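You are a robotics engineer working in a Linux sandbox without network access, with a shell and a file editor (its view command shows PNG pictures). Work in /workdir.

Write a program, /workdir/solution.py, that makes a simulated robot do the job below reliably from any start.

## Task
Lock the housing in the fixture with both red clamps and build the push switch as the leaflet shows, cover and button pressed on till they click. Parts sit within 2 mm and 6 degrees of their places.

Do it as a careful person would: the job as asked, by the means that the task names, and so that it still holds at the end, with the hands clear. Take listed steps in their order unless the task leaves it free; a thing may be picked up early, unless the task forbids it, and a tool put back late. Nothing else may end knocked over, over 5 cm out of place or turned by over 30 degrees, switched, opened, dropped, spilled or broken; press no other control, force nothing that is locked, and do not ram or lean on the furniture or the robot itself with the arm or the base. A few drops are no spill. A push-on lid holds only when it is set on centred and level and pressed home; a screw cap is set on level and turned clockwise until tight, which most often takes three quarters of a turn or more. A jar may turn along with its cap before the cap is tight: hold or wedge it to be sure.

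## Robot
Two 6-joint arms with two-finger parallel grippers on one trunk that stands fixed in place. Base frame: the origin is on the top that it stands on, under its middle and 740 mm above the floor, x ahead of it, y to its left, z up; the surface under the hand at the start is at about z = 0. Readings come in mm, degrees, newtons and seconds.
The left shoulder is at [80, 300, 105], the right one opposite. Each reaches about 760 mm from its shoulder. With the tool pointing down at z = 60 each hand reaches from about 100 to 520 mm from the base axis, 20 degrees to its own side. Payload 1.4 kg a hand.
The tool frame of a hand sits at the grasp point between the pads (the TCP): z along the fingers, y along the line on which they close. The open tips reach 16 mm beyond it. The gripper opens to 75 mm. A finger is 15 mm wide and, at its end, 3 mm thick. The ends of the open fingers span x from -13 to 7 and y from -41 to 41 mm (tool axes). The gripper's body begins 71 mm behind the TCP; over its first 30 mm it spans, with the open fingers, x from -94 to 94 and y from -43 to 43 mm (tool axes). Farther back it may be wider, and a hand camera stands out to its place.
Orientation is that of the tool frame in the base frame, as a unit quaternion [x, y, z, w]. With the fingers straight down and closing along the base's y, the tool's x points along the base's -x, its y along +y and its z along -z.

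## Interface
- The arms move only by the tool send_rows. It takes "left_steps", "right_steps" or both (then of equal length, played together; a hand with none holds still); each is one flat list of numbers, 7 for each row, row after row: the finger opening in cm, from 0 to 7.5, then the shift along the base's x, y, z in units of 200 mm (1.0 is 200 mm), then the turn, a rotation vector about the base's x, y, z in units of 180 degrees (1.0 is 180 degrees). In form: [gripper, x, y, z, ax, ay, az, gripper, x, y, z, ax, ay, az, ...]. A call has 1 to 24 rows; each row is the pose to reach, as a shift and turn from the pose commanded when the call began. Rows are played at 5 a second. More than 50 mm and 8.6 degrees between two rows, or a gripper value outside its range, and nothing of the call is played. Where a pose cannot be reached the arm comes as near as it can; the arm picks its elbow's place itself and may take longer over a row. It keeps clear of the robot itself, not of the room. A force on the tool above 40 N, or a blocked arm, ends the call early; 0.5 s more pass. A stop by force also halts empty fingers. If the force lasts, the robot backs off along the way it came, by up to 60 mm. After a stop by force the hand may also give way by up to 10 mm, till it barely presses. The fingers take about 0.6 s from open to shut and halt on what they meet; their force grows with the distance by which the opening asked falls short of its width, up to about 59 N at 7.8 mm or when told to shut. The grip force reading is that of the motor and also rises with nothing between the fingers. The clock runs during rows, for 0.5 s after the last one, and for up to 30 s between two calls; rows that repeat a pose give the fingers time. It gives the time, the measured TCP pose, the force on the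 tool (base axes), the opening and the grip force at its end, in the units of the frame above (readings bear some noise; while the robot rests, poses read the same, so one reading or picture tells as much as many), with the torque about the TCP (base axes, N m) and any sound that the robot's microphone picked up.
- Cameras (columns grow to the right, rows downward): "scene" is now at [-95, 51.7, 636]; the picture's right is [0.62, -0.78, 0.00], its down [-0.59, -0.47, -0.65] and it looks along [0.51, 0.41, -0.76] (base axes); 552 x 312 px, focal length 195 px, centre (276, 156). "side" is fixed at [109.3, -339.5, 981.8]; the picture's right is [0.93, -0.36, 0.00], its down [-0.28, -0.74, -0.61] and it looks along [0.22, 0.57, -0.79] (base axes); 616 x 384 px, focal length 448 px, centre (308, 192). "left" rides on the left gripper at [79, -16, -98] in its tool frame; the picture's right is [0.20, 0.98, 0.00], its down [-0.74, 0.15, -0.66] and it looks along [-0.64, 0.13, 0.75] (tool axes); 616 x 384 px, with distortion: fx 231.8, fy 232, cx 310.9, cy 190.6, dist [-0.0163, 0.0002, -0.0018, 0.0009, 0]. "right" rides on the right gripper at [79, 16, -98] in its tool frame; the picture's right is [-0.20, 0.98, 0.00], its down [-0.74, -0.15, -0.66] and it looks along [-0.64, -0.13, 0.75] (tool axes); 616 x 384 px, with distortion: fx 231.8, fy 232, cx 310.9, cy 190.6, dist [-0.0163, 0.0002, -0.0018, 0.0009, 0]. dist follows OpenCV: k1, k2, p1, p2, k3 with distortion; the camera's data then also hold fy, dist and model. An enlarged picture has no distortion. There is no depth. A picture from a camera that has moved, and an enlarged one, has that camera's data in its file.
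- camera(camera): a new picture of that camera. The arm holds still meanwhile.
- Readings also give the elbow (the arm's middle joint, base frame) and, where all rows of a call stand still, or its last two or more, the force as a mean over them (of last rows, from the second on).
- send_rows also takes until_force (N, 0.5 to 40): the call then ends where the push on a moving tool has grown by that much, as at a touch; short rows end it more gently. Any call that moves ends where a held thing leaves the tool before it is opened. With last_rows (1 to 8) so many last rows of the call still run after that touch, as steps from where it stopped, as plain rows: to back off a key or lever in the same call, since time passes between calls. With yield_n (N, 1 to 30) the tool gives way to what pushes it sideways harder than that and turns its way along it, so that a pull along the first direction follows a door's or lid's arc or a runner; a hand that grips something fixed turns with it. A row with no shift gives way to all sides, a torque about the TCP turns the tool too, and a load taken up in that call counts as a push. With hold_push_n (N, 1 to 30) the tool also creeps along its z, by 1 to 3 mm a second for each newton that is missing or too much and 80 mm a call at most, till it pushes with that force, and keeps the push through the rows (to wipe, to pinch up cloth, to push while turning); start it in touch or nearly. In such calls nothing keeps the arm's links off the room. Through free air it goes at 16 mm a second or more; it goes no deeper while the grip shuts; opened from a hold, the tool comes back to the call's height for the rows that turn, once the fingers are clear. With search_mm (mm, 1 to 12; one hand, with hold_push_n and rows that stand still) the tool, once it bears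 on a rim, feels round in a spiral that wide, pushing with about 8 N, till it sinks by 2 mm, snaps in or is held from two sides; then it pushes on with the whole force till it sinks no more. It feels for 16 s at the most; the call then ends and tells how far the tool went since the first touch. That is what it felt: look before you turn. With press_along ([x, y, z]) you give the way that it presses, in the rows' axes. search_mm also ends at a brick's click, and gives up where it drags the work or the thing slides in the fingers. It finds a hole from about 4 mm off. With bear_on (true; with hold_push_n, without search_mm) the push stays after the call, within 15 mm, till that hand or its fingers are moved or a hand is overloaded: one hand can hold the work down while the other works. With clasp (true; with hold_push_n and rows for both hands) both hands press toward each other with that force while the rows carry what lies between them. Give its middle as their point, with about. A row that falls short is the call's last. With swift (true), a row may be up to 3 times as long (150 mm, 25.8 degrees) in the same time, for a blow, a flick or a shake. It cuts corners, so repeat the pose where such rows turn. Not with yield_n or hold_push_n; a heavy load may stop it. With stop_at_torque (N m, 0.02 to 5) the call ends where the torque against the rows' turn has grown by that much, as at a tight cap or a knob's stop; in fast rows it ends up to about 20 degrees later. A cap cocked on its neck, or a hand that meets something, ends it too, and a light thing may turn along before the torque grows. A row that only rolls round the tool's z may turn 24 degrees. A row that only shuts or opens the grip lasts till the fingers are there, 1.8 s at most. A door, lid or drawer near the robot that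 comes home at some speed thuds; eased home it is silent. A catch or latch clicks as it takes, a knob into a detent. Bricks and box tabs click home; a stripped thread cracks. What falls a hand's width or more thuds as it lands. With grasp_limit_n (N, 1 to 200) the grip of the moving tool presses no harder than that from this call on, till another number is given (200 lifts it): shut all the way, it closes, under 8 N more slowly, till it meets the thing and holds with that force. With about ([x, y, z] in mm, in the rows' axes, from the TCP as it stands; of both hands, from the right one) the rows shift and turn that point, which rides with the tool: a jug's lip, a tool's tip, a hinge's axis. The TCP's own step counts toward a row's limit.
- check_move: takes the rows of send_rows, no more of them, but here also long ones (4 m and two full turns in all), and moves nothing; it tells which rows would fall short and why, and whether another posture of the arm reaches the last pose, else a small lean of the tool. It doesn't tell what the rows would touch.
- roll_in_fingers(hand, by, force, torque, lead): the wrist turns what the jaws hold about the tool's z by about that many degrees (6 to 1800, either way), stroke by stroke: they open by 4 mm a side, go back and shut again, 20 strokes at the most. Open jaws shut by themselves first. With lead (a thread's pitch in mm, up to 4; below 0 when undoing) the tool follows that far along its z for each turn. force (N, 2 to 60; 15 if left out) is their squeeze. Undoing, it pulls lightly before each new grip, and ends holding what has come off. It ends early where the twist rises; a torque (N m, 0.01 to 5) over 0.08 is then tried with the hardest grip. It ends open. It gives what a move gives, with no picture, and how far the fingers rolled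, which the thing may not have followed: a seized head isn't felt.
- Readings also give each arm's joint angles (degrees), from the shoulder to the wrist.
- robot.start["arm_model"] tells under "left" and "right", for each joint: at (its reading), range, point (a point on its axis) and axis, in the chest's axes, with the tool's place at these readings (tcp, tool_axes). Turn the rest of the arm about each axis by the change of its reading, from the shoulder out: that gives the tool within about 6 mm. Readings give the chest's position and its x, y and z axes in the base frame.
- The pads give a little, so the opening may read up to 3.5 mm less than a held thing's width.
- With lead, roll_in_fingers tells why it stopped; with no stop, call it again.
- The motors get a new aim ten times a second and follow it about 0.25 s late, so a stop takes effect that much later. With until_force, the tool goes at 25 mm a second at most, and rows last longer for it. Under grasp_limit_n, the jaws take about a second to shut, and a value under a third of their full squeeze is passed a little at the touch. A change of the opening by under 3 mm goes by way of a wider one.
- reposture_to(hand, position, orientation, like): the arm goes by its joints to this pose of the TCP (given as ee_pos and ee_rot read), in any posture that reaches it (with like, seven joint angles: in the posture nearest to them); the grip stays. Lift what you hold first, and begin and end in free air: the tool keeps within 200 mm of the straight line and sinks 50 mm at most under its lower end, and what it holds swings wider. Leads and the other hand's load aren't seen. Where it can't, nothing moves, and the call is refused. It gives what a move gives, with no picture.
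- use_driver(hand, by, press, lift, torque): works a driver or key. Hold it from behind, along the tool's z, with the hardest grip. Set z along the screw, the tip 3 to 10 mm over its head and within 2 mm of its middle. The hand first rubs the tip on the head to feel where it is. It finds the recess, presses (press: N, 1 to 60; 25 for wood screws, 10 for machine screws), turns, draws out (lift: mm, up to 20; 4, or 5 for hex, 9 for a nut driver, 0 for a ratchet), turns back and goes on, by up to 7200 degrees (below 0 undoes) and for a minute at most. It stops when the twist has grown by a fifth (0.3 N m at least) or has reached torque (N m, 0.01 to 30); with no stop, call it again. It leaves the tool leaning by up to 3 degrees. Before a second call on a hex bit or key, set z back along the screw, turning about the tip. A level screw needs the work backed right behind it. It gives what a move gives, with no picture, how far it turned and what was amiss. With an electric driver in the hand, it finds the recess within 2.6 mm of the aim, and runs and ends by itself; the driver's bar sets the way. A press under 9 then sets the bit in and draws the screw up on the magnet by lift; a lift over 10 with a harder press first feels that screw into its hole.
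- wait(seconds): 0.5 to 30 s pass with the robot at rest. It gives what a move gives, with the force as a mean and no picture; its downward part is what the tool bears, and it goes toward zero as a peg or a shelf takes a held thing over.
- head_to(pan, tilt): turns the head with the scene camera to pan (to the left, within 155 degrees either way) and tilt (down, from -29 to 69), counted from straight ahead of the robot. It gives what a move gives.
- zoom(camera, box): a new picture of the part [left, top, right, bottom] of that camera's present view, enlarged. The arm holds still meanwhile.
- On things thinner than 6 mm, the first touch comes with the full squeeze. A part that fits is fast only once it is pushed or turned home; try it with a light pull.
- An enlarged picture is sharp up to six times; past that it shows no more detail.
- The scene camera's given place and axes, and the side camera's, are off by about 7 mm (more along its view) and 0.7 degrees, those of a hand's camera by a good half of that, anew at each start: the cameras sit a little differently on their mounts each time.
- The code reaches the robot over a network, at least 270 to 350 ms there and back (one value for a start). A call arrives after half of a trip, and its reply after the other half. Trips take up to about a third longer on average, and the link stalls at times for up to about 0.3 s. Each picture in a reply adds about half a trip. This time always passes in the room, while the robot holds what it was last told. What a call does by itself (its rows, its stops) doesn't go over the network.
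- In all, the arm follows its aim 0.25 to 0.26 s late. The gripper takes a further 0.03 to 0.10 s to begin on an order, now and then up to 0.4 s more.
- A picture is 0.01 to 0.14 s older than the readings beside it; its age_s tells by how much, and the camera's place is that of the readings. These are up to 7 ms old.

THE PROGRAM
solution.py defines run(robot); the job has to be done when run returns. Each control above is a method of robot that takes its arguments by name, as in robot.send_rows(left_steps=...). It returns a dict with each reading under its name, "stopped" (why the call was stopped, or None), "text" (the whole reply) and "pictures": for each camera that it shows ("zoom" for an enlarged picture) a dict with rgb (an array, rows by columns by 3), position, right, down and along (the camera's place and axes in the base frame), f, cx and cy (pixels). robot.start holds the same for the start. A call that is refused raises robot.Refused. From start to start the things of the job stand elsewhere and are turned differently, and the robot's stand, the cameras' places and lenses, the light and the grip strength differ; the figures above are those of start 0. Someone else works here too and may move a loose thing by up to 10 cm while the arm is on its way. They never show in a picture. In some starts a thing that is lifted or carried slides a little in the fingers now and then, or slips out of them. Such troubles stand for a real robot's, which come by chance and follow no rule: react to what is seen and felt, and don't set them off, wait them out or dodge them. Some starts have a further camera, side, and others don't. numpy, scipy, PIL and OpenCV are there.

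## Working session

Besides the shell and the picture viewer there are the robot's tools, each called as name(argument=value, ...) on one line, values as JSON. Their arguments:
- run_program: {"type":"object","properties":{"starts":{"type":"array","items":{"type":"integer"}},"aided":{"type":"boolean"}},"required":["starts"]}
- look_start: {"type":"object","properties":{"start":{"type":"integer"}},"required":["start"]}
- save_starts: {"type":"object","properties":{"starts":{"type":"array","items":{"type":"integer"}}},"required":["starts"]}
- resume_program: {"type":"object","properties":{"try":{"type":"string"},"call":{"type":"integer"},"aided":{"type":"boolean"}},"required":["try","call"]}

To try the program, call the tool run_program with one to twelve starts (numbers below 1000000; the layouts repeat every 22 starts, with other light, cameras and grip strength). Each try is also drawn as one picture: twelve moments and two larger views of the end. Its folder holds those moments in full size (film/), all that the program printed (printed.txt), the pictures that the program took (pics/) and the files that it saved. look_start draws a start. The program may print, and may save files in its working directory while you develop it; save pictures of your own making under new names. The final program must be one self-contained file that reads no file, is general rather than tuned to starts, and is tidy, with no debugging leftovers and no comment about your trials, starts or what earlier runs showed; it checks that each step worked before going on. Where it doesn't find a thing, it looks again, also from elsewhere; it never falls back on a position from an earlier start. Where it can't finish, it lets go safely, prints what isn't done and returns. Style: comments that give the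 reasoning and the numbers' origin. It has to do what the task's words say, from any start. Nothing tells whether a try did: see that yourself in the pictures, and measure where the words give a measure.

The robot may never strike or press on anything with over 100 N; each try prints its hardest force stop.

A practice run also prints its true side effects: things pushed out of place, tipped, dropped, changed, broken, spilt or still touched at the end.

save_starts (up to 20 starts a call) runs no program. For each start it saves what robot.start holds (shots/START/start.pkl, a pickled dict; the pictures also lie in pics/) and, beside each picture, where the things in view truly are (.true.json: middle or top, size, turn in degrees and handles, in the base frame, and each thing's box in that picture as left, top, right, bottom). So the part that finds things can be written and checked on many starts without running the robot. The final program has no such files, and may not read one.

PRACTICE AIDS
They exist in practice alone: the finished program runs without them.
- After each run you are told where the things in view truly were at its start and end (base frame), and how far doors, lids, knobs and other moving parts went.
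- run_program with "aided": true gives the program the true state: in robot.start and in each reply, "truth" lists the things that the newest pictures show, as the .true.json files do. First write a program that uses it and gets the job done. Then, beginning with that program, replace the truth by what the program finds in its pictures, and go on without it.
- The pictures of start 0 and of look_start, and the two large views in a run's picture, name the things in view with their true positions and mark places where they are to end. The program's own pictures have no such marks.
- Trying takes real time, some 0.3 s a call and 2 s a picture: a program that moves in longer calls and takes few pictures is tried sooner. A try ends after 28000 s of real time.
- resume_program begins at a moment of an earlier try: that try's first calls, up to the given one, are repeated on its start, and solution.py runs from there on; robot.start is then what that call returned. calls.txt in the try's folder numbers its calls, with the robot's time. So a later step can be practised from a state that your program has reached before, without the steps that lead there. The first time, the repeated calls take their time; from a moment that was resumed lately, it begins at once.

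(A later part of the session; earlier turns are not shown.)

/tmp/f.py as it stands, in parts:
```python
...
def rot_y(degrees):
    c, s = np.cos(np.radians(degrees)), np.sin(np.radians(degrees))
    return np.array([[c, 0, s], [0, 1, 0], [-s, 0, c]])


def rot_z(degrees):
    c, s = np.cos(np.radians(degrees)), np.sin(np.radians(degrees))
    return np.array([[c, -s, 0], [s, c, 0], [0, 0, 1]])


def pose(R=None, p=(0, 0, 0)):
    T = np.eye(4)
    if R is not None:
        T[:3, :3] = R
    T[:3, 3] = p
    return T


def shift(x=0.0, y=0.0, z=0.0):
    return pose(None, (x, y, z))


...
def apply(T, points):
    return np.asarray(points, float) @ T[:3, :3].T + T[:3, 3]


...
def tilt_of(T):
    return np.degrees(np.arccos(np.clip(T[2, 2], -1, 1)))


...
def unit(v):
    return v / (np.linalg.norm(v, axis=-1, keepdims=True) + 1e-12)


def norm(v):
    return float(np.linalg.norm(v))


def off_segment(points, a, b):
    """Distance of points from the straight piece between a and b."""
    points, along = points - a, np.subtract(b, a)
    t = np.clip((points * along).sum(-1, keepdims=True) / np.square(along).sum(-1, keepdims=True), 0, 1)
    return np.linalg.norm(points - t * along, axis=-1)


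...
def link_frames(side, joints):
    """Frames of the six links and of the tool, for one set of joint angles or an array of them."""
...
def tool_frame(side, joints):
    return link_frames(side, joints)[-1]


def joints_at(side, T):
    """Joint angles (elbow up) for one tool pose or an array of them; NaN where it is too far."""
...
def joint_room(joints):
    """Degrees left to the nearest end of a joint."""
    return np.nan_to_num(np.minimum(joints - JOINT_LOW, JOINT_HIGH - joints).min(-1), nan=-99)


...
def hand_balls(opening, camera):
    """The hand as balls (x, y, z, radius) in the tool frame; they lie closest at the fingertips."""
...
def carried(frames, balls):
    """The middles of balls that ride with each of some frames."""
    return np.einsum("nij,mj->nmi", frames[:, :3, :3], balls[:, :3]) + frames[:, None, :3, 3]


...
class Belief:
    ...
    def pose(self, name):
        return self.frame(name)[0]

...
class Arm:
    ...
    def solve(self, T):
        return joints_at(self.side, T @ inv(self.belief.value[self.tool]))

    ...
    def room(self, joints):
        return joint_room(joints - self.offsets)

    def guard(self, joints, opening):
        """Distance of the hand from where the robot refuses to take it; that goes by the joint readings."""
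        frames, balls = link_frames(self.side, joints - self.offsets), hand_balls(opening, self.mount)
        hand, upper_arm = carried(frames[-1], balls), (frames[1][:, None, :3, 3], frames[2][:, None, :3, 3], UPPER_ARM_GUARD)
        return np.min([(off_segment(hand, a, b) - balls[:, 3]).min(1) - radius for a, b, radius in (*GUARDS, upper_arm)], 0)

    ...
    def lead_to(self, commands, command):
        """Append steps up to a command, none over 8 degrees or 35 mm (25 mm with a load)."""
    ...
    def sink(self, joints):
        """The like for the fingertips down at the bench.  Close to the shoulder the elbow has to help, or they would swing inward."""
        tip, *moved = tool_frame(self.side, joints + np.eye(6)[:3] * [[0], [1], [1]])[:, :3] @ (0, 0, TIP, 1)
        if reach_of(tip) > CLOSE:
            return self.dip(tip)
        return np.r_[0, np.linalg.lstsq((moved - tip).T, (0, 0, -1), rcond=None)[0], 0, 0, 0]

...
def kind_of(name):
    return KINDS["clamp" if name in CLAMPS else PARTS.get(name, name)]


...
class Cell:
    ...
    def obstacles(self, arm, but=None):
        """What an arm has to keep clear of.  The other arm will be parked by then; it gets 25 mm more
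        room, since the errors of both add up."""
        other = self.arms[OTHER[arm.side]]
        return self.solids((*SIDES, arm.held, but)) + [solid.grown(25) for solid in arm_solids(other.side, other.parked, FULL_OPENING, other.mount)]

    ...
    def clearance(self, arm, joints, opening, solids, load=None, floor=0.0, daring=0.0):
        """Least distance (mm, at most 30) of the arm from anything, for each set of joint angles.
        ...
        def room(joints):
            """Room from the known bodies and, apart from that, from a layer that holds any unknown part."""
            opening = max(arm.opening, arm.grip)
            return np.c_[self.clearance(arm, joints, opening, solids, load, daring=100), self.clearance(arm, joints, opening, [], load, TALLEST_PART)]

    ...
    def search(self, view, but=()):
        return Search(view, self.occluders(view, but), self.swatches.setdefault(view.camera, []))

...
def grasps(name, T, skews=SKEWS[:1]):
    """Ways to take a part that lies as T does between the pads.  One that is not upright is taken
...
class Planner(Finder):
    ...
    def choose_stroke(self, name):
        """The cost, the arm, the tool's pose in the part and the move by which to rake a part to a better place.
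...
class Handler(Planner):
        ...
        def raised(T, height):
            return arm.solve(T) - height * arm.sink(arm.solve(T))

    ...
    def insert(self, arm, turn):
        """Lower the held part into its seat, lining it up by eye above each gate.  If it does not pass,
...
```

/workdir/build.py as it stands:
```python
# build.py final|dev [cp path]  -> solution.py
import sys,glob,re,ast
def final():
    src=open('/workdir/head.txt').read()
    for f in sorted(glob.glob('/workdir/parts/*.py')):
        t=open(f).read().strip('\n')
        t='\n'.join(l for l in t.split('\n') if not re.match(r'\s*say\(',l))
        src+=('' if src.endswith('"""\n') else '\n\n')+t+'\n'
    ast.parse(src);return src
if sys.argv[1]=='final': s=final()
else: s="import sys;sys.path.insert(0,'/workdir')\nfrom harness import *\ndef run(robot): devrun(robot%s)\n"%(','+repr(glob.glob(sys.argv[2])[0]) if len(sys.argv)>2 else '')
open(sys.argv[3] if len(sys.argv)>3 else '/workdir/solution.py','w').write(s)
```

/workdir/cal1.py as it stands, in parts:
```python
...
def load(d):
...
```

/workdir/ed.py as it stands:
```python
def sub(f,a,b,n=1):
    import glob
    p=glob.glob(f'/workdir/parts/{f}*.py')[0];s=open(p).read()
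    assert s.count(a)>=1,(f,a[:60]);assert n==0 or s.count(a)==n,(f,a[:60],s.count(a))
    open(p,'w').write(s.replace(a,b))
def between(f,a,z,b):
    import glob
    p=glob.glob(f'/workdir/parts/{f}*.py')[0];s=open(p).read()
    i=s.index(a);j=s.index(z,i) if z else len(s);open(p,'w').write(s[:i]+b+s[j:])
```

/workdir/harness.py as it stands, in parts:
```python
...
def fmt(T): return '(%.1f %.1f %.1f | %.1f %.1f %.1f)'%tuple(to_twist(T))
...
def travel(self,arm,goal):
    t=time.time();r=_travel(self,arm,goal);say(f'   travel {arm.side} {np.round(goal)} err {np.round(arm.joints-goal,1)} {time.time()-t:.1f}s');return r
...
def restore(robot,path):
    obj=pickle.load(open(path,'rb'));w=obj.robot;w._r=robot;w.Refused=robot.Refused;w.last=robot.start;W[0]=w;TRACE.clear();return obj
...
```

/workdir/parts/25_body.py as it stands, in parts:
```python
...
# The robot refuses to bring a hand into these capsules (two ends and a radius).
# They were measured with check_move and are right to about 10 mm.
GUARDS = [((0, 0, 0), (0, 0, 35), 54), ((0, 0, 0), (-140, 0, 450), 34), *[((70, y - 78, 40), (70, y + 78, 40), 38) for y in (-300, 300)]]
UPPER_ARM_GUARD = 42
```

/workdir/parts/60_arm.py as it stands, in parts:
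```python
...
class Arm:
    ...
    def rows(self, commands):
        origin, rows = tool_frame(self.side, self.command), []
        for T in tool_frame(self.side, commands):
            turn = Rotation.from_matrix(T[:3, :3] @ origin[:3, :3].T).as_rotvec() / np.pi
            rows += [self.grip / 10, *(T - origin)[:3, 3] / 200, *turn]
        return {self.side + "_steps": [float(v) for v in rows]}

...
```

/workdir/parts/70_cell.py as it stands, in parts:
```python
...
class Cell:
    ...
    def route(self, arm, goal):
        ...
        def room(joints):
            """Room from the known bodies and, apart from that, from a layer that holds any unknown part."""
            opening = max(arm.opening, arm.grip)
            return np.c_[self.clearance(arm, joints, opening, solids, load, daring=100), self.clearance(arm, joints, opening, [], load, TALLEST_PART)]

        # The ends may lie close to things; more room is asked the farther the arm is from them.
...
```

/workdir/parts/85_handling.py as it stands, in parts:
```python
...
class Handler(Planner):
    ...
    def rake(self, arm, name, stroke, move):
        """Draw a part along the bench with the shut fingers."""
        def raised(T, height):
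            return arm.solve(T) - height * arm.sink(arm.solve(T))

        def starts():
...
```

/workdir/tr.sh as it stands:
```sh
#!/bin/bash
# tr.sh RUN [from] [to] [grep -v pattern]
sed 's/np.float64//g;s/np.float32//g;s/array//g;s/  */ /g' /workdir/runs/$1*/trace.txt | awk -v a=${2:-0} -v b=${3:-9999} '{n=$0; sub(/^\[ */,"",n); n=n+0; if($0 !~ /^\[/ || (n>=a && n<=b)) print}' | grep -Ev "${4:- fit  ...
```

```bash
cd /workdir; cat > solution.py <<'E'
import sys,re;sys.path.insert(0,'/workdir')
from harness import *
def run(robot):
    job=restore(robot,'/workdir/runs/041_start50/cp_161.pkl');arm=job.arms['left'];r=job.robot
    name='orange terminal';c,arm,stroke,move=job.choose_stroke(name);tool=job.pose(name)@stroke
    print('offsets',arm.offsets,fmt(job.pose(name)))
    arm.grip=0
    for lab,goal in (('sink',arm.solve(tool)-25*arm.sink(arm.solve(tool))),('dip',arm.solve(tool)-25*arm.dip(apply(tool,(0,0,TIP)))),('at',arm.solve(tool))):
        route=job.route(arm,goal);cm=[arm.command]
        for g in route: arm.lead_to(cm,g-arm.offsets)
        cm=np.array(cm[1:]);sub=cm[::-1-len(cm)//24][::-1]
        print(lab,len(cm),np.round(arm.guard(sub+arm.offsets,0)),r.check_move(**arm.rows(sub))['text'])
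    job.travel(arm,np.array([40,10,10,-20,0,0.]))
    O=tool_frame('left',arm.command)
    def rows(Ts,grip):
        out=[]
        for T in Ts: out+=[grip,*(T-O)[:3,3]/200,*(Rotation.from_matrix(T[:3,:3]@O[:3,:3].T).as_rotvec()/np.pi)]
        return [float(v) for v in out]
    rng=np.random.default_rng(0);data=[];t0=time.time()
    while len(data)<700 and time.time()-t0<600:
        h=rng.uniform(0,85);z=rng.uniform(-5,70);R=rot_z(h+rng.uniform(-20,20))@rot_y(rng.uniform(15,70))@rot_z(rng.uniform(-115,115))@DOWN
        xs=np.arange(200,10,-10.);Ts=np.array([pose(R,np.array([60,300,z])+rot_z(h)@[x,0,0])@shift(z=-TIP) for x in xs]);J=joints_at('left',Ts)
        ok=(joint_room(J)>-1).cumprod().sum()
        if ok<10: continue
        grip=rng.choice([0,0,30,50,75.])
        pre=[tool_frame('left',(arm.command+J[0])/2)]
        try: t=r.check_move(left_steps=rows(pre+list(Ts[:ok]),grip/10))['text']
        except r.Refused as e: t='REFUSED '+str(e)
        data.append((Ts[:ok],grip,t))
    pickle.dump(data,open('probe.pkl','wb'));print(len(data),arm.opening)
    for d in data[:8]: print(d[1],d[2])
E
```

```text
(no output)
```

resume_program(try="041_start50", call=161)

```text
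start 50: the program ran to its end; ended at 609 s after 704 calls; force stops 0; side effects: none; picture: runs/042_start50/film.png
truly, at the start (base frame, mm): long switch housing middle [463.0, 559.0, 11.0], turned 77.0 degrees; orange mains terminal middle [112.0, 366.0, 13.0], turned -139.0 degrees; green load terminal middle [332.0, -269.0, 13.0], turned 56.0 degrees; contact unit middle [361.0, 154.0, 20.0], turned 23.0 degrees; cord grip middle [388.0, 64.0, 12.0], turned -169.0 degrees; cord grip middle [241.0, -143.0, 12.0], turned 179.0 degrees; pilot lamp middle [75.0, 499.0, 16.0], turned 103.0 degrees; switch cover middle [147.0, 79.0, 10.0], turned 34.0 degrees; button cap middle [303.0, -61.0, 8.0], turned -13.0 degrees; left swing clamp middle [271.0, 253.0, 83.0], turned to 0.0 degrees (shut 90.0, open 0.0); right swing clamp middle [271.0, 87.0, 83.0], turned to 0.0 degrees (shut 90.0, open 0.0); leaflet middle [589.0, 111.0, 133.0], turned -81.0 degrees
truly, at the end (base frame, mm): long switch housing middle [275.0, 170.0, 73.0], turned -90.0 degrees; orange mains terminal middle [112.0, 366.0, 13.0], turned -139.0 degrees; green load terminal middle [332.0, -269.0, 13.0], turned 56.0 degrees; contact unit middle [269.0, 171.0, 89.0], turned -90.0 degrees; cord grip middle [388.0, 64.0, 12.0], turned -169.0 degrees; cord grip middle [241.0, -143.0, 12.0], turned 179.0 degrees; pilot lamp middle [75.0, 499.0, 16.0], turned 103.0 degrees; switch cover middle [147.0, 79.0, 10.0], turned 34.0 degrees; button cap middle [303.0, -61.0, 8.0], turned -13.0 degrees; left swing clamp middle [275.0, 249.0, 83.0], turned to 90.0 degrees (shut 90.0, open 0.0); right swing clamp middle [275.0, 91.0, 83.0], turned to 90.0 degrees (shut 90.0, open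 0.0)
truly, parts that move: left swing clamp turns from 90 (shut) to 0 (open) degrees: 0 at the start, 0 to 90 on the way, 90 at the end; right swing clamp turns from 90 (shut) to 0 (open) degrees: 0 at the start, 0 to 90 on the way, 90 at the end
54.  15. -24.] left hand would fall short: row 13, 17 (row 13: joint 4 at its end (1 is at the shoulder); short by 17.0 mm and 253.0 degrees; no clear posture reaches the last pose from here)
dip 33 [111.  90.  72.  58.  50.  50.  48.  54.  68.  86. 106. 128. 130. 114.  79.  44.   9.] left hand would fall short: row 13 (row 13: joint 4 at its end (1 is at the shoulder); short by 16.0 mm and 256.0 degrees; another posture of the arm reaches the last pose)
at 37 [111.  90.  72.  58.  50.  50.  48.  54.  68.  86. 106. 128. 130. 120.  98.  76.  53.  31.   4.] left hand would fall short: row 13, 19 (row 13: joint 4 at its end (1 is at the shoulder); short by 16.0 mm and 256.0 degrees; no clear posture reaches the last pose from here; it does with the tool turned by [-4.0, 14.0, -5.0] degrees about the base axes)
700 0.0
50.0 left hand would fall short: row 15, 16, 17, 18, 19, 20 (row 15: the arm would meet the robot's body; short by 11.0 mm and 0.0 degrees; no clear posture reaches the last pose from here)
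75.0 left hand would fall short: row 18, 19, 20 (row 18: the arm would meet the robot's body; short by 8.0 mm and 0.0 degrees; no clear posture reaches the last pose from here; it does with the tool turned by [-20.0, 22.0, 1.0] degrees about the base axes)
0.0 left hand would fall short: row 18, 19, 20 (row 18: the arm would meet the robot's body; short by 10.0 mm and 0.0 degrees; no clear posture reaches the last pose from here)
0.0 left hand would fall short: row 11, 12, 13, 14, 15, 16, 17, 18, 19, 20 (row 11: the arm would meet the robot's body; short by 6.0 mm and 0.0 degrees; no clear posture reaches the last pose from here)
75.0 left hand would fall short: row 14, 15, 16, 17, 18, 19, 20 (row 14: the arm would meet the robot's body; short by 10.0 mm and 0.0 degrees; no clear posture reaches the last pose from here)
0.0 left hand would fall short: row 13, 14, 15, 16, 17, 18, 19, 20 (row 13: the arm would meet the robot's body; short by 8.0 mm and 0.0 degrees; no clear posture reaches the last pose from here)
0.0 left hand would fall short: row 12 (row 12: joint 4 at its end (1 is at the shoulder); short by 11.0 mm and 0.0 degrees; no clear posture reaches the last pose from here; it does with the tool turned by [14.0, 5.0, -2.0] degrees about the base axes)
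75.0 left hand would fall short: row 12, 13, 14, 15, 16, 17, 18, 19, 20 (row 12: the arm would meet the robot's body; short by 6.0 mm and 0.0 degrees; no clear posture reaches the last pose from here)
```

```bash
cd /workdir; cat > g1.py <<'E'
from lib import *
import re,collections
D=pickle.load(open('runs/042_start50/probe.pkl','rb'))
job=None
import harness
job=pickle.load(open('runs/041_start50/cp_161.pkl','rb'));arm=job.arms['left'];mount=arm.mount
B=[];FREE=[];cnt=collections.Counter()
for Ts,grip,t in D:
    g=re.search(r'\(row (\d+): ([^;]*); short by ([\d.]+) mm and ([\d.]+)',t)
    cnt[g[2][:30] if g else t[:40]]+=1
    if not g: FREE.append((Ts[-1],grip));continue
    i=int(g[1])-2
    if 'body' in g[2] and i>0:
        d=unit(Ts[0,:3,3]-Ts[1,:3,3]);B.append((shift(*d*float(g[3]))@Ts[i],grip,float(g[3]),float(g[4])))
    elif i>0: FREE.append((Ts[i-1],grip))
print(cnt,len(B),len(FREE),collections.Counter((b[2],b[3]) for b in B).most_common(20))
pickle.dump((B,FREE,mount),open('v/guard.pkl','wb'))
rows=[]
for T,grip,_,_ in B:
    q=joints_at('left',T);fr=link_frames('left',q);balls=hand_balls(grip,mount);hand=apply(T,balls[:,:3])
    G=list(GUARDS)+[(fr[1][:3,3],fr[2][:3,3],UPPER_ARM_GUARD)]
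    ds=np.array([off_segment(hand,np.array(a,float),np.array(b,float))-balls[:,3]-r for a,b,r in G]);k,j=np.unravel_index(ds.argmin(),ds.shape)
    rows.append((k,ds.min(),grip,*balls[j,:3]))
R=np.array(rows)
for k in np.unique(R[:,0]):
    for lab,m in (('tip',R[:,5]>0),('mid',(R[:,5]<=0)&(R[:,5]>-53)),('rail',(R[:,5]<-53)&(R[:,3]<20)),('cam',R[:,3]>=20)):
        for gr in (0,30,50,75):
            s=R[(R[:,0]==k)&m&(R[:,2]==gr),1]
            if len(s): print(k,lab,gr,len(s),np.percentile(s,[0,10,50,90,100]))
E
python3 g1.py; grep -n "def off_segment" -A8 parts/*.py
```

```text
Counter({"the arm would meet the robot's": 687, 'joint 4 at its end (1 is at th': 9, 'every row is in reach': 4}) 687 7 [((5.0, 0.0), 88), ((11.0, 0.0), 83), ((12.0, 0.0), 80), ((4.0, 0.0), 72), ((6.0, 0.0), 71), ((10.0, 0.0), 70), ((7.0, 0.0), 67), ((9.0, 0.0), 62), ((8.0, 0.0), 51), ((13.0, 0.0), 37), ((3.0, 0.0), 6)]
3.0 tip 0 54 [-17.34  -9.08  -6.37  -3.4    1.25]
3.0 tip 30 60 [-24.86 -22.21 -16.3   -5.63  -2.59]
3.0 tip 50 47 [-33.66 -30.63 -19.28  -5.42  -0.47]
3.0 tip 75 52 [-38.05 -36.19 -22.09  -6.3    6.74]
3.0 mid 0 58 [-13.45 -10.72  -8.08  -6.55  -4.26]
3.0 mid 30 28 [-25.65 -22.69 -18.22  -5.14   1.16]
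3.0 mid 50 29 [-36.76 -31.99 -26.42 -12.46   1.36]
3.0 mid 75 19 [-37.95 -36.96 -33.93 -11.23  -3.38]
3.0 rail 0 1 [-9.91 -9.91 -9.91 -9.91 -9.91]
4.0 tip 30 1 [4.88 4.88 4.88 4.88 4.88]
4.0 tip 75 2 [-29.25 -27.16 -18.82 -10.47  -8.39]
4.0 mid 0 1 [6.75 6.75 6.75 6.75 6.75]
4.0 mid 30 10 [-11.07 -11.04  -9.66  -7.38  -2.57]
4.0 mid 50 14 [-20.94 -20.37 -16.26  -8.28  -5.16]
4.0 mid 75 26 [-31.69 -30.44 -27.   -17.39  -8.69]
4.0 rail 0 79 [-15.71 -13.94  -9.03  -2.23   2.68]
4.0 rail 30 22 [-15.01 -14.7  -11.32  -7.01  -5.32]
4.0 rail 50 8 [-20.99 -20.77 -19.43 -14.88 -14.86]
4.0 rail 75 9 [-31.24 -31.07 -25.9  -15.26 -11.48]
4.0 cam 0 79 [-22.75 -20.77 -14.93  -6.01   1.19]
4.0 cam 30 30 [-23.02 -20.52 -15.67  -8.49  -3.1 ]
4.0 cam 50 28 [-20.01 -19.72 -13.26  -6.82  -3.37]
4.0 cam 75 30 [-22.19 -20.79 -14.62  -2.58   0.62]
parts/10_geom.py:98:def off_segment(points, a, b):
parts/10_geom.py-99-    """Distance of points from the straight piece between a and b."""
parts/10_geom.py-100-    points, along = points - a, np.subtract(b, a)
parts/10_geom.py-101-    t = np.clip((points * along).sum(-1, keepdims=True) / np.square(along).sum(-1, keepdims=True), 0, 1)
parts/10_geom.py-102-    return np.linalg.norm(points - t * along, axis=-1)
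parts/10_geom.py-103-
```

```bash
cd /workdir; cat > g2.py <<'E'
from lib import *
from scipy.optimize import least_squares
B,FREE,mount=pickle.load(open('v/guard.pkl','rb'))
T=np.array([b[0] for b in B]);q=joints_at('left',T);fr=link_frames('left',q)
def seg(a,b,n): return np.linspace(a,b,n)
def segd(P,a,b):
    al=b-a;P=P-a[...,None,:];t=np.clip((P*al[...,None,:]).sum(-1)/(al*al).sum(-1)[...,None],0,1);return np.linalg.norm(P-t[...,None]*al[...,None,:],axis=-1)
balls=hand_balls(0,mount);balls[:,3]-=0.05*np.maximum(np.linalg.norm(balls[:,:3]-(0,0,TIP),axis=1)-30,0)
grp=np.where(balls[:,2]>0,0,np.where(balls[:,2]>-53,1,np.where((balls[:,0]<20)&(balls[:,2]>-90),2,3)))
H=carried(T,balls)
def model(p,H=H,fr=fr,full=False):
    x,L,z,r,ux,uy,uz,ur,e1,e2,e3,x1,z1,r1=p
    ex=np.array([0,e1,e2,e3])[grp]+balls[:,3]
    dA=segd(H,np.array([x,300-L,z]),np.array([x,300+L,z]))-r-ex
    dU=segd(H,(fr[1]@[ux,uy,uz,1])[:,:3],(fr[1]@[ux,uy,264,1])[:,:3])-ur-ex
    d1=segd(H,(fr[0]@[x1,0,z1-20,1])[:,:3],(fr[0]@[x1,0,z1,1])[:,:3])-r1-ex
    D=np.stack([dA,dU,d1],1)
    return D if full else D.min((1,2))
best=None
rng=np.random.default_rng(0)
for k in range(8):
    p0=np.array([70,78,40,31,0,0,0,32,0,0,0,0,-10,30.])+rng.normal(0,4,14)*(k>0)
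    s=least_squares(model,p0,loss='soft_l1',f_scale=1.5);print(round(s.cost),s.x)
    if best is None or s.cost<best.cost: best=s
r=model(best.x);D=model(best.x,full=True).reshape(len(T),-1);k,j=np.unravel_index(D.argmin(1),(3,len(balls)))
for a in range(3):
    for g in range(4):
        m=(k==a)&(grp[j]==g)
        if m.any(): print(a,g,m.sum(),np.percentile(r[m],[0,10,50,90,100]))
E
python3 g2.py
```

```text
1297 [ 67.33  76.34  41.53  33.73 -17.82   2.62  -6.77  61.5   -0.17 -13.17 -12.5    0.   -10.    30.  ]
1297 [ 67.32  76.33  41.51  33.74 -17.84   2.62  -6.76  61.52  -0.17 -13.17 -12.5    0.38 -12.97  26.31]
1298 [ 67.55  76.53  41.55  33.52 -21.83   4.23  -1.1   65.99  -0.28 -14.   -13.36  37.64   4.34  28.59]
1297 [ 67.32  76.33  41.51  33.73 -17.97   2.64  -6.7   61.66  -0.17 -13.18 -12.53   2.63 -15.15  31.58]
1297 [ 67.32  76.33  41.51  33.74 -17.75   2.61  -6.81  61.42  -0.18 -13.16 -12.49   5.28  -7.47  21.19]
1297 [ 67.32  76.33  41.54  33.75 -17.9    2.63  -6.73  61.58  -0.17 -13.17 -12.51  -2.53 -11.51  25.64]
1297 [ 67.36  76.36  41.53  33.69 -17.86   2.62  -6.81  61.51  -0.17 -13.14 -12.48   4.13  -9.36  27.66]
1297 [ 67.32  76.33  41.51  33.73 -17.83   2.62  -6.77  61.5   -0.17 -13.16 -12.5    1.57 -12.33  30.46]
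0 0 189 [-15.12  -3.09   0.1    2.87   5.32]
0 1 146 [-5.32 -2.01 -0.01  2.56  6.12]
1 0 25 [-3.75 -2.89 -0.19  1.29  2.03]
1 1 94 [-3.63 -2.24  0.18  2.    4.91]
1 2 83 [-4.17 -2.73 -0.06  3.55  8.24]
1 3 150 [-7.34 -5.98  0.14  5.38  9.04]
```

```bash
cd /workdir; cat > g3.py <<'E'
from lib import *
from scipy.optimize import least_squares
B,FREE,mount=pickle.load(open('v/guard.pkl','rb'))
T=np.array([b[0] for b in B]);q=joints_at('left',T);fr=link_frames('left',q)
def ss(p1,q1,p2,q2):
    d1,d2,r=q1-p1,q2-p2,p1-p2
    a,e,f=(d1*d1).sum(-1)+1e-9,(d2*d2).sum(-1)+1e-9,(d2*r).sum(-1);c=(d1*r).sum(-1);b=(d1*d2).sum(-1)
    s=np.clip((b*f-c*e)/(a*e-b*b+1e-9),0,1);t=(b*s+f)/e;tc=np.clip(t,0,1);s=np.clip((b*tc-c)/a,0,1)
    return np.linalg.norm(r+s[...,None]*d1-tc[...,None]*d2,axis=-1)
def P(F,p): return F[:,:3,:3]@p+F[:,:3,3]
def model(p,full=False):
    x,L,z,r=p[:4];u=p[4:11];h=p[11:].reshape(-1,7)
    G=[(np.array([x,300-L,z]),np.array([x,300+L,z]),r),(P(fr[1],u[:3]),P(fr[1],u[3:6]),u[6])]
    hs=[(c[:3],c[3:6],c[6]) for c in h]+[(h[0,:3]*(1,-1,1),h[0,3:6]*(1,-1,1),h[0,6])]
    D=np.array([[ss(P(T,a),P(T,b),ga,gb)-gr-rr for a,b,rr in hs] for ga,gb,gr in G])
    return D if full else D.min((0,1))
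p00=np.r_[67,76,41,30, 0,0,0,0,0,264,42, 0,3,5,-35,10,-45,12, -44,-30,-70,-44,30,-70,30, 85,-16,-105,85,-16,-112,15, -20,0,-50,-80,0,-55,10]
best=None;rng=np.random.default_rng(0)
for k in range(14):
    p0=(p00 if k<6 else best.x)+rng.normal(0,6,len(p00))*(k>0)
    s=least_squares(lambda p:np.r_[model(p),.01*(p-p00)],p0,loss='soft_l1',f_scale=1.,max_nfev=80);print(round(s.cost),end=' ')
    if best is None or s.cost<best.cost: best=s
print();p=best.x;print(p[:4],p[4:11]);print(p[11:].reshape(-1,7))
r=model(p);D=model(p,True);k,j=np.unravel_index(D.reshape(-1,len(T)).argmin(0),D.shape[:2])
for a in range(2):
    for g in range(D.shape[1]):
        m=(k==a)&(j==g)
        if m.any(): print(a,g,m.sum(),np.percentile(r[m],[0,10,50,90,100]))
E
python3 g3.py
```

```text
842 774 1243 1238 870 829 787 799 1016 776 782 775 781 835 
[64.66 75.15 44.68 34.04] [-15.92  -3.41 -16.91 -50.93  -7.39 271.43  51.42]
[[   3.25    0.17    5.09  -44.01    4.37  -28.45    9.55]
 [  -6.18   -8.27  -63.81  -50.88    8.94  -67.7    34.24]
 [  96.61  -40.25 -130.31  107.12  -21.   -133.36   21.02]
 [   1.43   38.54  -56.75  -59.69  -43.37  -64.44    5.92]]
0 0 206 [-14.03  -2.79  -0.     3.46   9.18]
0 1 37 [-9.17 -4.44 -0.45  1.84  3.57]
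0 3 8 [-2.81 -2.64 -0.01  2.9   3.09]
0 4 80 [-14.99  -3.12  -0.34   2.99   5.35]
1 0 59 [-3.93 -2.4  -0.23  2.74  7.1 ]
1 1 77 [-4.05 -2.07  0.18  1.72  7.28]
1 2 139 [-8.13 -1.59 -0.    1.88  5.72]
1 3 59 [-2.91 -1.28  0.08  2.42  6.39]
1 4 22 [-2.4  -1.95 -0.38  1.01  1.47]
```

```bash
cd /workdir; cat > g4.py <<'E'
from lib import *
import harness,lib
job=pickle.load(open('runs/041_start50/cp_161.pkl','rb'));arm=job.arms['left'];lib.say=print
name='orange terminal';T=job.pose(name);print(fmt(T),kind_of(name).size,arm.offsets)
lib.GUARDS[2:]=[((67, y - 76, 41), (67, y + 76, 41), 34) for y in (-300, 300)]
def parts(q,op):
    frames, balls = link_frames(arm.side, q[None] - arm.offsets), hand_balls(op, arm.mount)
    hand, upper_arm = carried(frames[-1], balls), (frames[1][:, None, :3, 3], frames[2][:, None, :3, 3], UPPER_ARM_GUARD)
    return [round(float((off_segment(hand, a, b) - balls[:, 3]).min() - radius)) for a, b, radius in (GUARDS[3], upper_arm)]
solids=job.obstacles(arm,name)
lib.PITCHES=range(-70,71,10)
for g in grasps(name,T):
    P=T@g.approach;q=arm.solve(P)
    if arm.room(q)>-3:
        op=g.span+12;print(fmt(g.T),g.width,np.round(q),'room %.0f'%arm.room(q),parts(q,op),parts(q,g.span),'clear %.0f'%job.clearance(arm,q[None],op,solids,floor=-3,daring=100)[0],'lean',round(180-tilt_of(P)))
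E
python3 g4.py; grep -n "terminal" parts/30_models.py
```

```text
(114.8 362.8 -0.0 | -0.0 0.0 -139.4) (22, 29, 25) [-0.48 -0.89 -0.27 -1.11  0.22  1.5 ]
(5.7 -0.0 32.3 | -0.0 -150.0 -0.0) 29.0 [-151.  -43.   75.   -3.   -7.   10.] room -3 [-33, -74] [-35, -74] clear -64 lean 30
(7.3 -0.0 31.7 | -0.0 -140.0 -0.0) 29.0 [-147.  -23.   76.  -14.   -6.    6.] room 1 [-31, -63] [-31, -63] clear -52 lean 40
(8.7 -0.0 30.5 | -0.0 -130.0 -0.0) 29.0 [-146.   -3.   75.  -23.   -6.    4.] room 3 [-30, -42] [-28, -42] clear -43 lean 50
(9.9 -0.0 28.9 | -0.0 -120.0 -0.0) 29.0 [-145.   17.   73.  -30.   -6.    3.] room 4 [-32, -38] [-34, -38] clear -38 lean 60
(10.7 -0.0 26.9 | -0.0 -110.0 -0.0) 29.0 [-145.   35.   69.  -35.   -6.    2.] room 4 [-27, -37] [-29, -37] clear -48 lean 70
(-0.0 -3.9 32.5 | -116.4 116.4 20.5) 22.0 [  61.  -39.   60.  -13.  -19. -113.] room 4 [-19, -26] [-15, -26] clear -22 lean 20
(-0.0 -2.0 32.2 | -122.0 122.0 10.7) 22.0 [ 41. -44.  62. -16. -10. -91.] room 8 [-17, -21] [-13, -21] clear -20 lean 10
(-0.0 -0.0 31.4 | 127.3 -127.3 -0.0) 22.0 [ 21. -43.  63. -19.  -1. -70.] room 10 [-15, -18] [-10, -17] clear -15 lean 0
(-0.0 2.0 32.2 | 122.0 -122.0 10.7) 22.0 [  5. -35.  62. -21.   7. -54.] room 18 [-12, -21] [-7, -21] clear -22 lean 10
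(-0.0 3.9 32.5 | 116.4 -116.4 20.5) 22.0 [ -6. -24.  61. -22.  13. -42.] room 19 [-10, -24] [-5, -24] clear -21 lean 20
(-0.0 5.7 32.3 | 110.4 -110.4 29.6) 22.0 [-13. -12.  60. -23.  16. -33.] room 20 [-8, -21] [-4, -21] clear -18 lean 30
(-0.0 7.3 31.7 | 104.1 -104.1 37.9) 22.0 [-17.   1.  58. -23.  19. -26.] room 20 [-8, -12] [-3, -12] clear -14 lean 40
(-0.0 8.7 30.5 | 97.5 -97.5 45.5) 22.0 [-20.  13.  55. -22.  21. -20.] room 19 [-8, -12] [-3, -12] clear -11 lean 50
(-0.0 9.9 28.9 | 90.7 -90.7 52.4) 22.0 [-22.  26.  52. -21.  23. -15.] room 18 [-7, -21] [-3, -21] clear -34 lean 60
(-0.0 10.7 26.9 | 83.7 -83.7 58.6) 22.0 [-23.  38.  48. -19.  24. -10.] room 16 [-6, -29] [-2, -29] clear -49 lean 70
(2.0 -0.0 32.2 | -179.3 0.0 15.7) 29.0 [ 50. -46.  62. -27.  -3.  -9.] room 7 [-19, -42] [-16, -42] clear -25 lean 10
(-0.0 -0.0 31.4 | 180.0 -0.0 0.0) 29.0 [ 47. -32.  59. -27.  -1.  -7.] room 21 [-15, -34] [-12, -34] clear -28 lean 0
(-2.0 -0.0 32.2 | 179.3 -0.0 15.7) 29.0 [ 46. -19.  54. -26.   0.  -5.] room 23 [-11, -36] [-8, -36] clear -13 lean 10
(-3.9 -0.0 32.5 | 177.3 -0.0 31.3) 29.0 [ 45.  -7.  50. -23.   1.  -4.] room 20 [-9, -39] [-5, -39] clear -2 lean 20
(-5.7 -0.0 32.3 | 173.9 -0.0 46.6) 29.0 [ 45.   5.  45. -20.   1.  -4.] room 17 [-8, -29] [-4, -29] clear 5 lean 30
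(-7.3 0.0 31.7 | 169.1 -0.0 61.6) 29.0 [ 44.  16.  41. -17.   1.  -3.] room 14 [-7, -19] [-4, -19] clear 9 lean 40
(-8.7 0.0 30.5 | 163.1 -0.0 76.1) 29.0 [ 44.  26.  36. -13.   2.  -2.] room 10 [-8, -11] [-4, -11] clear -11 lean 50
(-9.9 0.0 28.9 | 155.9 -0.0 90.0) 29.0 [44. 36. 32. -9.  2. -2.] room 6 [-8, -5] [-4, -5] clear -30 lean 60
(-10.7 0.0 26.9 | 147.4 -0.0 103.2) 29.0 [44. 46. 28. -5.  2. -1.] room 2 [-7, 0] [-3, 0] clear -48 lean 70
(0.0 5.7 32.3 | 110.4 110.4 -29.6) 22.0 [ 14. -38.  61. -10.  27. 120.] room -0 [-18, -22] [-14, -22] clear -18 lean 30
(-0.0 3.9 32.5 | 116.4 116.4 -20.5) 22.0 [ 34. -46.  62. -15.  21.  96.] room 7 [-20, -22] [-16, -22] clear -21 lean 20
(-0.0 2.0 32.2 | 122.0 122.0 -10.7) 22.0 [ 57. -47.  63. -19.  10.  73.] room 5 [-24, -27] [-19, -27] clear -25 lean 10
(-0.0 -0.0 31.4 | 127.3 127.3 0.0) 22.0 [ 75. -42.  62. -22.  -0.  55.] room 11 [-26, -31] [-26, -31] clear -25 lean 0
(-0.0 -2.0 32.2 | -122.0 -122.0 -10.7) 22.0 [ 88. -32.  61. -23.  -7.  43.] room 20 [-30, -27] [-32, -27] clear -17 lean 10
(-0.0 -3.9 32.5 | -116.4 -116.4 -20.5) 22.0 [ 95. -20.  59. -23. -12.  34.] room 20 [-34, -19] [-31, -19] clear -10 lean 20
(-0.0 -5.7 32.3 | -110.4 -110.4 -29.6) 22.0 [101.  -8.  56. -23. -15.  27.] room 20 [-31, -11] [-29, -11] clear -1 lean 30
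(-0.0 -7.3 31.7 | -104.1 -104.1 -37.9) 22.0 [104.   5.  54. -22. -17.  21.] room 19 [-29, -1] [-31, -1] clear 2 lean 40
(-0.0 -8.7 30.5 | -97.5 -97.5 -45.5) 22.0 [106.  17.  50. -20. -19.  16.] room 17 [-30, 9] [-31, 9] clear -11 lean 50
(-0.0 -9.9 28.9 | -90.7 -90.7 -52.4) 22.0 [108.  28.  47. -18. -21.  12.] room 15 [-29, 11] [-33, 11] clear -30 lean 60
(-0.0 -10.7 26.9 | -83.7 -83.7 -58.6) 22.0 [108.  40.  43. -15. -22.   8.] room 12 [-29, 6] [-30, 6] clear -48 lean 70
90:def terminal_shape():
163:    "orange terminal": Kind(terminal_shape(), (0.8, -0.6, -0.35), (0.17, 0.17, 0.5), lattice((-8, 8), (-11, 11), [4, 20]), 360, 2, (22, 29, 25)),
164:    "green terminal": Kind(terminal_shape(), (-0.47, -0.6, -0.05), (0.15, 0.15, 0.5), lattice((-8, 8), (-11, 11), [4, 20]), 360, 2, (22, 29, 25)),
```

```bash
cd /workdir; python3 - <<'E'
from ed import *
sub('25','''# They were measured with check_move and are right to about 10 mm.
GUARDS = [((0, 0, 0), (0, 0, 35), 54), ((0, 0, 0), (-140, 0, 450), 34), *[((70, y - 78, 40), (70, y + 78, 40), 38) for y in (-300, 300)]]
UPPER_ARM_GUARD = 42''','''# They were measured with check_move and are right to about 5 mm.
GUARDS = [((0, 0, 0), (0, 0, 35), 54), ((0, 0, 0), (-140, 0, 450), 34),
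          *[((67, y - 76, 41), (67, y + 76, 41), 34) for y in (-300, 300)]]
UPPER_ARM_GUARD = 37''')
sub('60','''        origin, rows = tool_frame(self.side, self.command), []
        for T in tool_frame(self.side, commands):
            turn = Rotation.from_matrix(T[:3, :3] @ origin[:3, :3].T).as_rotvec() / np.pi
''','''        origin, rows, turn = tool_frame(self.side, self.command), [], np.zeros(3)
        for T in tool_frame(self.side, commands):
            last, turn = turn, Rotation.from_matrix(T[:3, :3] @ origin[:3, :3].T).as_rotvec() / np.pi
            if norm(turn - last) > 1:       # past half a turn, keep going the same way round
                turn -= 2 * unit(turn)
''')
sub('70','''            """Room from the known bodies and, apart from that, from a layer that holds any unknown part."""
            opening = max(arm.opening, arm.grip)
            return np.c_[self.clearance(arm, joints, opening, solids, load, daring=100), self.clearance(arm, joints, opening, [], load, TALLEST_PART)]
''','''            """Room from the known bodies, from a layer that holds any unknown part, and from the robot's guards."""
            opening = max(arm.opening, arm.grip)
            return np.c_[self.clearance(arm, joints, opening, solids, load, daring=100),
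                         self.clearance(arm, joints, opening, [], load, TALLEST_PART, daring=100), arm.guard(joints, opening)]
''')
sub('85','''        def raised(T, height):
            return arm.solve(T) - height * arm.sink(arm.solve(T))
''','''        def raised(T, height):
            return arm.solve(T) - height * (arm.dip(tip) if height > 0 else arm.sink(arm.solve(T)))
''')
E
grep -n "def unit" -A3 parts/10_geom.py; python3 g1.py | grep -E " 0 [0-9]+ \["; python3 build.py dev 'runs/041_start50/cp_161.pkl'
```

```text
90:def unit(v):
91-    return v / (np.linalg.norm(v, axis=-1, keepdims=True) + 1e-12)
92-
93-
3.0 tip 0 51 [-14.93  -2.42   0.59   3.25   8.24]
3.0 mid 0 56 [-6.51 -4.23 -0.7   0.71  3.09]
3.0 rail 0 1 [-4.38 -4.38 -4.38 -4.38 -4.38]
4.0 mid 0 1 [11.75 11.75 11.75 11.75 11.75]
4.0 rail 0 82 [-10.71  -8.92  -3.57   2.83   7.68]
4.0 cam 0 81 [-17.75 -15.72  -9.79  -0.08   6.19]
```

```bash
cd /workdir; python3 - <<'E'
from lib import *
import harness
job=pickle.load(open('runs/041_start50/cp_161.pkl','rb'))
for a in job.arms.values():
    for r in (-110,-60,0,60,110): print(a.guard((FOLDED+a.offsets+[0,0,0,0,0,r])[None],75),end=' ')
E
```

```text
[123.7] [122.14] [52.03] [122.14] [123.7] [123.7] [122.14] [52.7] [122.14] [123.7] 
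```

resume_program(try="041_start50", call=161)

```text
start 50: the program crashed; ended at 376 s after 0 calls; force stops 0; side effects: none; picture: runs/043_start50/film.png
truly, at the start (base frame, mm): long switch housing middle [463.0, 559.0, 11.0], turned 77.0 degrees; orange mains terminal middle [112.0, 366.0, 13.0], turned -139.0 degrees; green load terminal middle [332.0, -269.0, 13.0], turned 56.0 degrees; contact unit middle [361.0, 154.0, 20.0], turned 23.0 degrees; cord grip middle [388.0, 64.0, 12.0], turned -169.0 degrees; cord grip middle [241.0, -143.0, 12.0], turned 179.0 degrees; pilot lamp middle [75.0, 499.0, 16.0], turned 103.0 degrees; switch cover middle [147.0, 79.0, 10.0], turned 34.0 degrees; button cap middle [303.0, -61.0, 8.0], turned -13.0 degrees; left swing clamp middle [271.0, 253.0, 83.0], turned to 0.0 degrees (shut 90.0, open 0.0); right swing clamp middle [271.0, 87.0, 83.0], turned to 0.0 degrees (shut 90.0, open 0.0); leaflet middle [589.0, 111.0, 133.0], turned -81.0 degrees
truly, at the end (base frame, mm): long switch housing middle [275.0, 170.0, 73.0], turned -90.0 degrees; orange mains terminal middle [112.0, 366.0, 13.0], turned -139.0 degrees; green load terminal middle [332.0, -269.0, 13.0], turned 56.0 degrees; contact unit middle [269.0, 171.0, 89.0], turned -90.0 degrees; cord grip middle [388.0, 64.0, 12.0], turned -169.0 degrees; cord grip middle [241.0, -143.0, 12.0], turned 179.0 degrees; pilot lamp middle [75.0, 499.0, 16.0], turned 103.0 degrees; switch cover middle [147.0, 79.0, 10.0], turned 34.0 degrees; button cap middle [303.0, -61.0, 8.0], turned -13.0 degrees; right swing clamp middle [275.0, 91.0, 83.0], turned to 90.0 degrees (shut 90.0, open 0.0); left swing clamp middle [275.0, 249.0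, 83.0], turned to 90.0 degrees (shut 90.0, open 0.0); leaflet middle [589.0, 111.0, 133.0], turned -81.0 degrees
truly, parts that move: left swing clamp turns from 90 (shut) to 0 (open) degrees: 0 at the start, 0 to 90 on the way, 90 at the end; right swing clamp turns from 90 (shut) to 0 (open) degrees: 0 at the start, 0 to 90 on the way, 90 at the end
Traceback (most recent call last):
  File "solution.py", line 3, in run
    def run(robot): devrun(robot,'runs/041_start50/cp_161.pkl')
                    ~~~~~~^^^^^^^^^^^^^^^^^^^^^^^^^^^^^^^^^^^^^
  File "/workdir/harness.py", line 84, in devrun
    job=restore(robot,path) if path else Job(wrap_robot(robot))
        ~~~~~~~^^^^^^^^^^^^
  File "/workdir/harness.py", line 51, in restore
    obj=pickle.load(open(path,'rb'));w=obj.robot;w._r=robot;w.Refused=robot.Refused;w.last=robot.start;W[0]=w;TRACE.clear();return obj
                    ~~~~^^^^^^^^^^^
FileNotFoundError: [Errno 2] No such file or directory: 'runs/041_start50/cp_161.pkl'
```

```bash
cd /workdir; sed -i "s#repr(glob.glob(sys.argv\[2\])\[0\])#repr(__import__('os').path.abspath(glob.glob(sys.argv[2])[0]))#" build.py; python3 build.py dev 'runs/041_start50/cp_161.pkl'; cat solution.py
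```

```text
import sys;sys.path.insert(0,'/workdir')
from harness import *
def run(robot): devrun(robot,'/workdir/runs/041_start50/cp_161.pkl')
```

resume_program(try="041_start50", call=161)

```text
start 50: the program ran to its end; ended at 880 s after 230 calls; force stops 0; side effects: none; picture: runs/044_start50/film.png
truly, at the start (base frame, mm): long switch housing middle [463.0, 559.0, 11.0], turned 77.0 degrees; orange mains terminal middle [112.0, 366.0, 13.0], turned -139.0 degrees; green load terminal middle [332.0, -269.0, 13.0], turned 56.0 degrees; contact unit middle [361.0, 154.0, 20.0], turned 23.0 degrees; cord grip middle [388.0, 64.0, 12.0], turned -169.0 degrees; cord grip middle [241.0, -143.0, 12.0], turned 179.0 degrees; pilot lamp middle [75.0, 499.0, 16.0], turned 103.0 degrees; switch cover middle [147.0, 79.0, 10.0], turned 34.0 degrees; button cap middle [303.0, -61.0, 8.0], turned -13.0 degrees; left swing clamp middle [271.0, 253.0, 83.0], turned to 0.0 degrees (shut 90.0, open 0.0); right swing clamp middle [271.0, 87.0, 83.0], turned to 0.0 degrees (shut 90.0, open 0.0); leaflet middle [589.0, 111.0, 133.0], turned -81.0 degrees
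truly, at the end (base frame, mm): long switch housing middle [275.0, 170.0, 73.0], turned -90.0 degrees; orange mains terminal middle [268.0, 204.0, 82.0], turned -91.0 degrees; green load terminal middle [268.0, 135.0, 82.0], turned -90.0 degrees; contact unit middle [269.0, 169.0, 89.0], turned -90.0 degrees; cord grip middle [292.0, 203.0, 81.0], turned -90.0 degrees; cord grip middle [292.0, 136.0, 81.0], turned -90.0 degrees; pilot lamp middle [292.0, 169.0, 85.0], turned 8.0 degrees; switch cover middle [275.0, 170.0, 89.0], turned -90.0 degrees; button cap middle [269.0, 169.0, 109.0], turned -8.0 degrees; left swing clamp middle [275.0, 249.0, 83.0], turned to 90.0 degrees (shut 90.0, open 0.0); right swing clamp middle [275.0, 91.0, 83.0], turned to 90.0 degrees (shut 90.0, open 0.0)
truly, parts that move: left swing clamp turns from 90 (shut) to 0 (open) degrees: 0 at the start, 0 to 90 on the way, 90 at the end; right swing clamp turns from 90 (shut) to 0 (open) degrees: 0 at the start, 0 to 90 on the way, 90 at the end
setback: the left arm would come too near to the robot's body
the switch is built and clamped
```

```bash
cd /workdir; W=230 ./tr.sh 044_start50 160 260 " fit | route |hints|FIND|FOUND|plates|deliver|settle" | head -70; python3 build.py final x /tmp/f.py; cp /tmp/f.py solution.py
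```

```text
[161] ADVANCE orange terminal clock 380.9
[161] choice orange terminal 44.6 ('left', '(-5.7 -0.0 29.3 | 173.9 -0.0 46.6)', '(-0.4 -0.8 0.0 | -4.4 1.3 -16.3)', (46.0))
[161] stroke orange terminal -3.5376767296317055 ('left', '(119.0 341.8 37.9 | -95.6 -128.9 56.5)', ([ 24., -2., 49., -7., -10., -101.]), ([ 18.23, 103.4 , 0. ]), ([20.42, 18.4 , 26.13]))
[162] SETBACK the left arm would come too near to the robot's body 
[163] ADVANCE orange terminal clock 388.6
[163] choice orange terminal 44.6 ('left', '(-5.7 -0.0 29.3 | 173.9 -0.0 46.6)', '(-0.4 -0.8 0.0 | -4.4 1.3 -16.3)', (46.0))
[163] stroke orange terminal -3.341091930291806 ('left', '(117.1 342.7 38.7 | 96.3 -101.7 -4.1)', ([ 48., 7., 46., -14., 5., 41.]), ([ 18.23, 103.4 , 0. ]), ([21.32, 16.44, 26.93]))
[171] raked (5.8 1.0 0.8 | -2.1 3.4 0.5) 2.1 (117.3 343.3 38.7 | 96.3 -101.7 -4.1) (117.3 343.3 38.7 | 96.3 -101.7 -4.1)
[172] ADVANCE orange terminal clock 420.6
[174] inspect orange terminal [134. 456. 12.] 1 ((0.84), (0.89), (0.43), '(133.0 453.4 -0.8 | -0.8 -0.1 -142.8)')
[174] ADVANCE orange terminal clock 423.3
[174] choice orange terminal 1.1 ('left', '(-0.0 -0.0 31.4 | 127.3 -127.3 -0.0)', '(0.0 0.0 0.0 | 0.0 0.0 0.0)', (42.0))
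[182] closed 21.0 22.0 22.0
[184] ADVANCE orange terminal clock 443.7
[191] entry (0.9 0.5 4.3 | 1.5 -1.3 0.5)
[192] down (-0.7 0.0 6.5 | -0.3 -0.1 0.3) 12.8 []
[193] seen (-0.3 -0.0 7.0 | -0.2 -0.1 0.2)
[197] seat orange terminal (0.1 -0.1 -0.5 | -0.4 -0.1 0.3)
[197] ADVANCE green terminal clock 473.7
[197] choice green terminal 6.1 ('right', '(-0.0 -3.9 32.5 | -116.4 -116.4 -20.5)', '(0.0 0.0 0.0 | 0.0 0.0 0.0)', (42.0))
[221] closed 21.1 22.0 22.0
[223] ADVANCE green terminal clock 533.3
[244] entry (-0.9 1.0 5.7 | 0.5 1.1 -0.3)
[245] down (1.1 0.2 6.0 | 0.4 0.4 -0.1) 5.7 []
[246] seen (-0.1 -0.2 6.5 | 0.9 0.5 0.2)
[250] seat green terminal (-0.5 0.2 -0.2 | -0.1 -0.1 0.1)
[250] ADVANCE first cord grip clock 588.2
[250] choice first cord grip 1.3 ('left', '(0.0 -0.0 30.9 | 127.3 127.3 0.0)', '(0.0 0.0 0.0 | 0.0 0.0 0.0)', (42.0))
```

```bash
cd /workdir; cp /tmp/f.py safe_044.py; python3 build.py dev; df -h /workdir | tail -1; du -sh runs
```

```text
/dev/vda        252G  6.7G   75G   9% /
4.8G	runs
```

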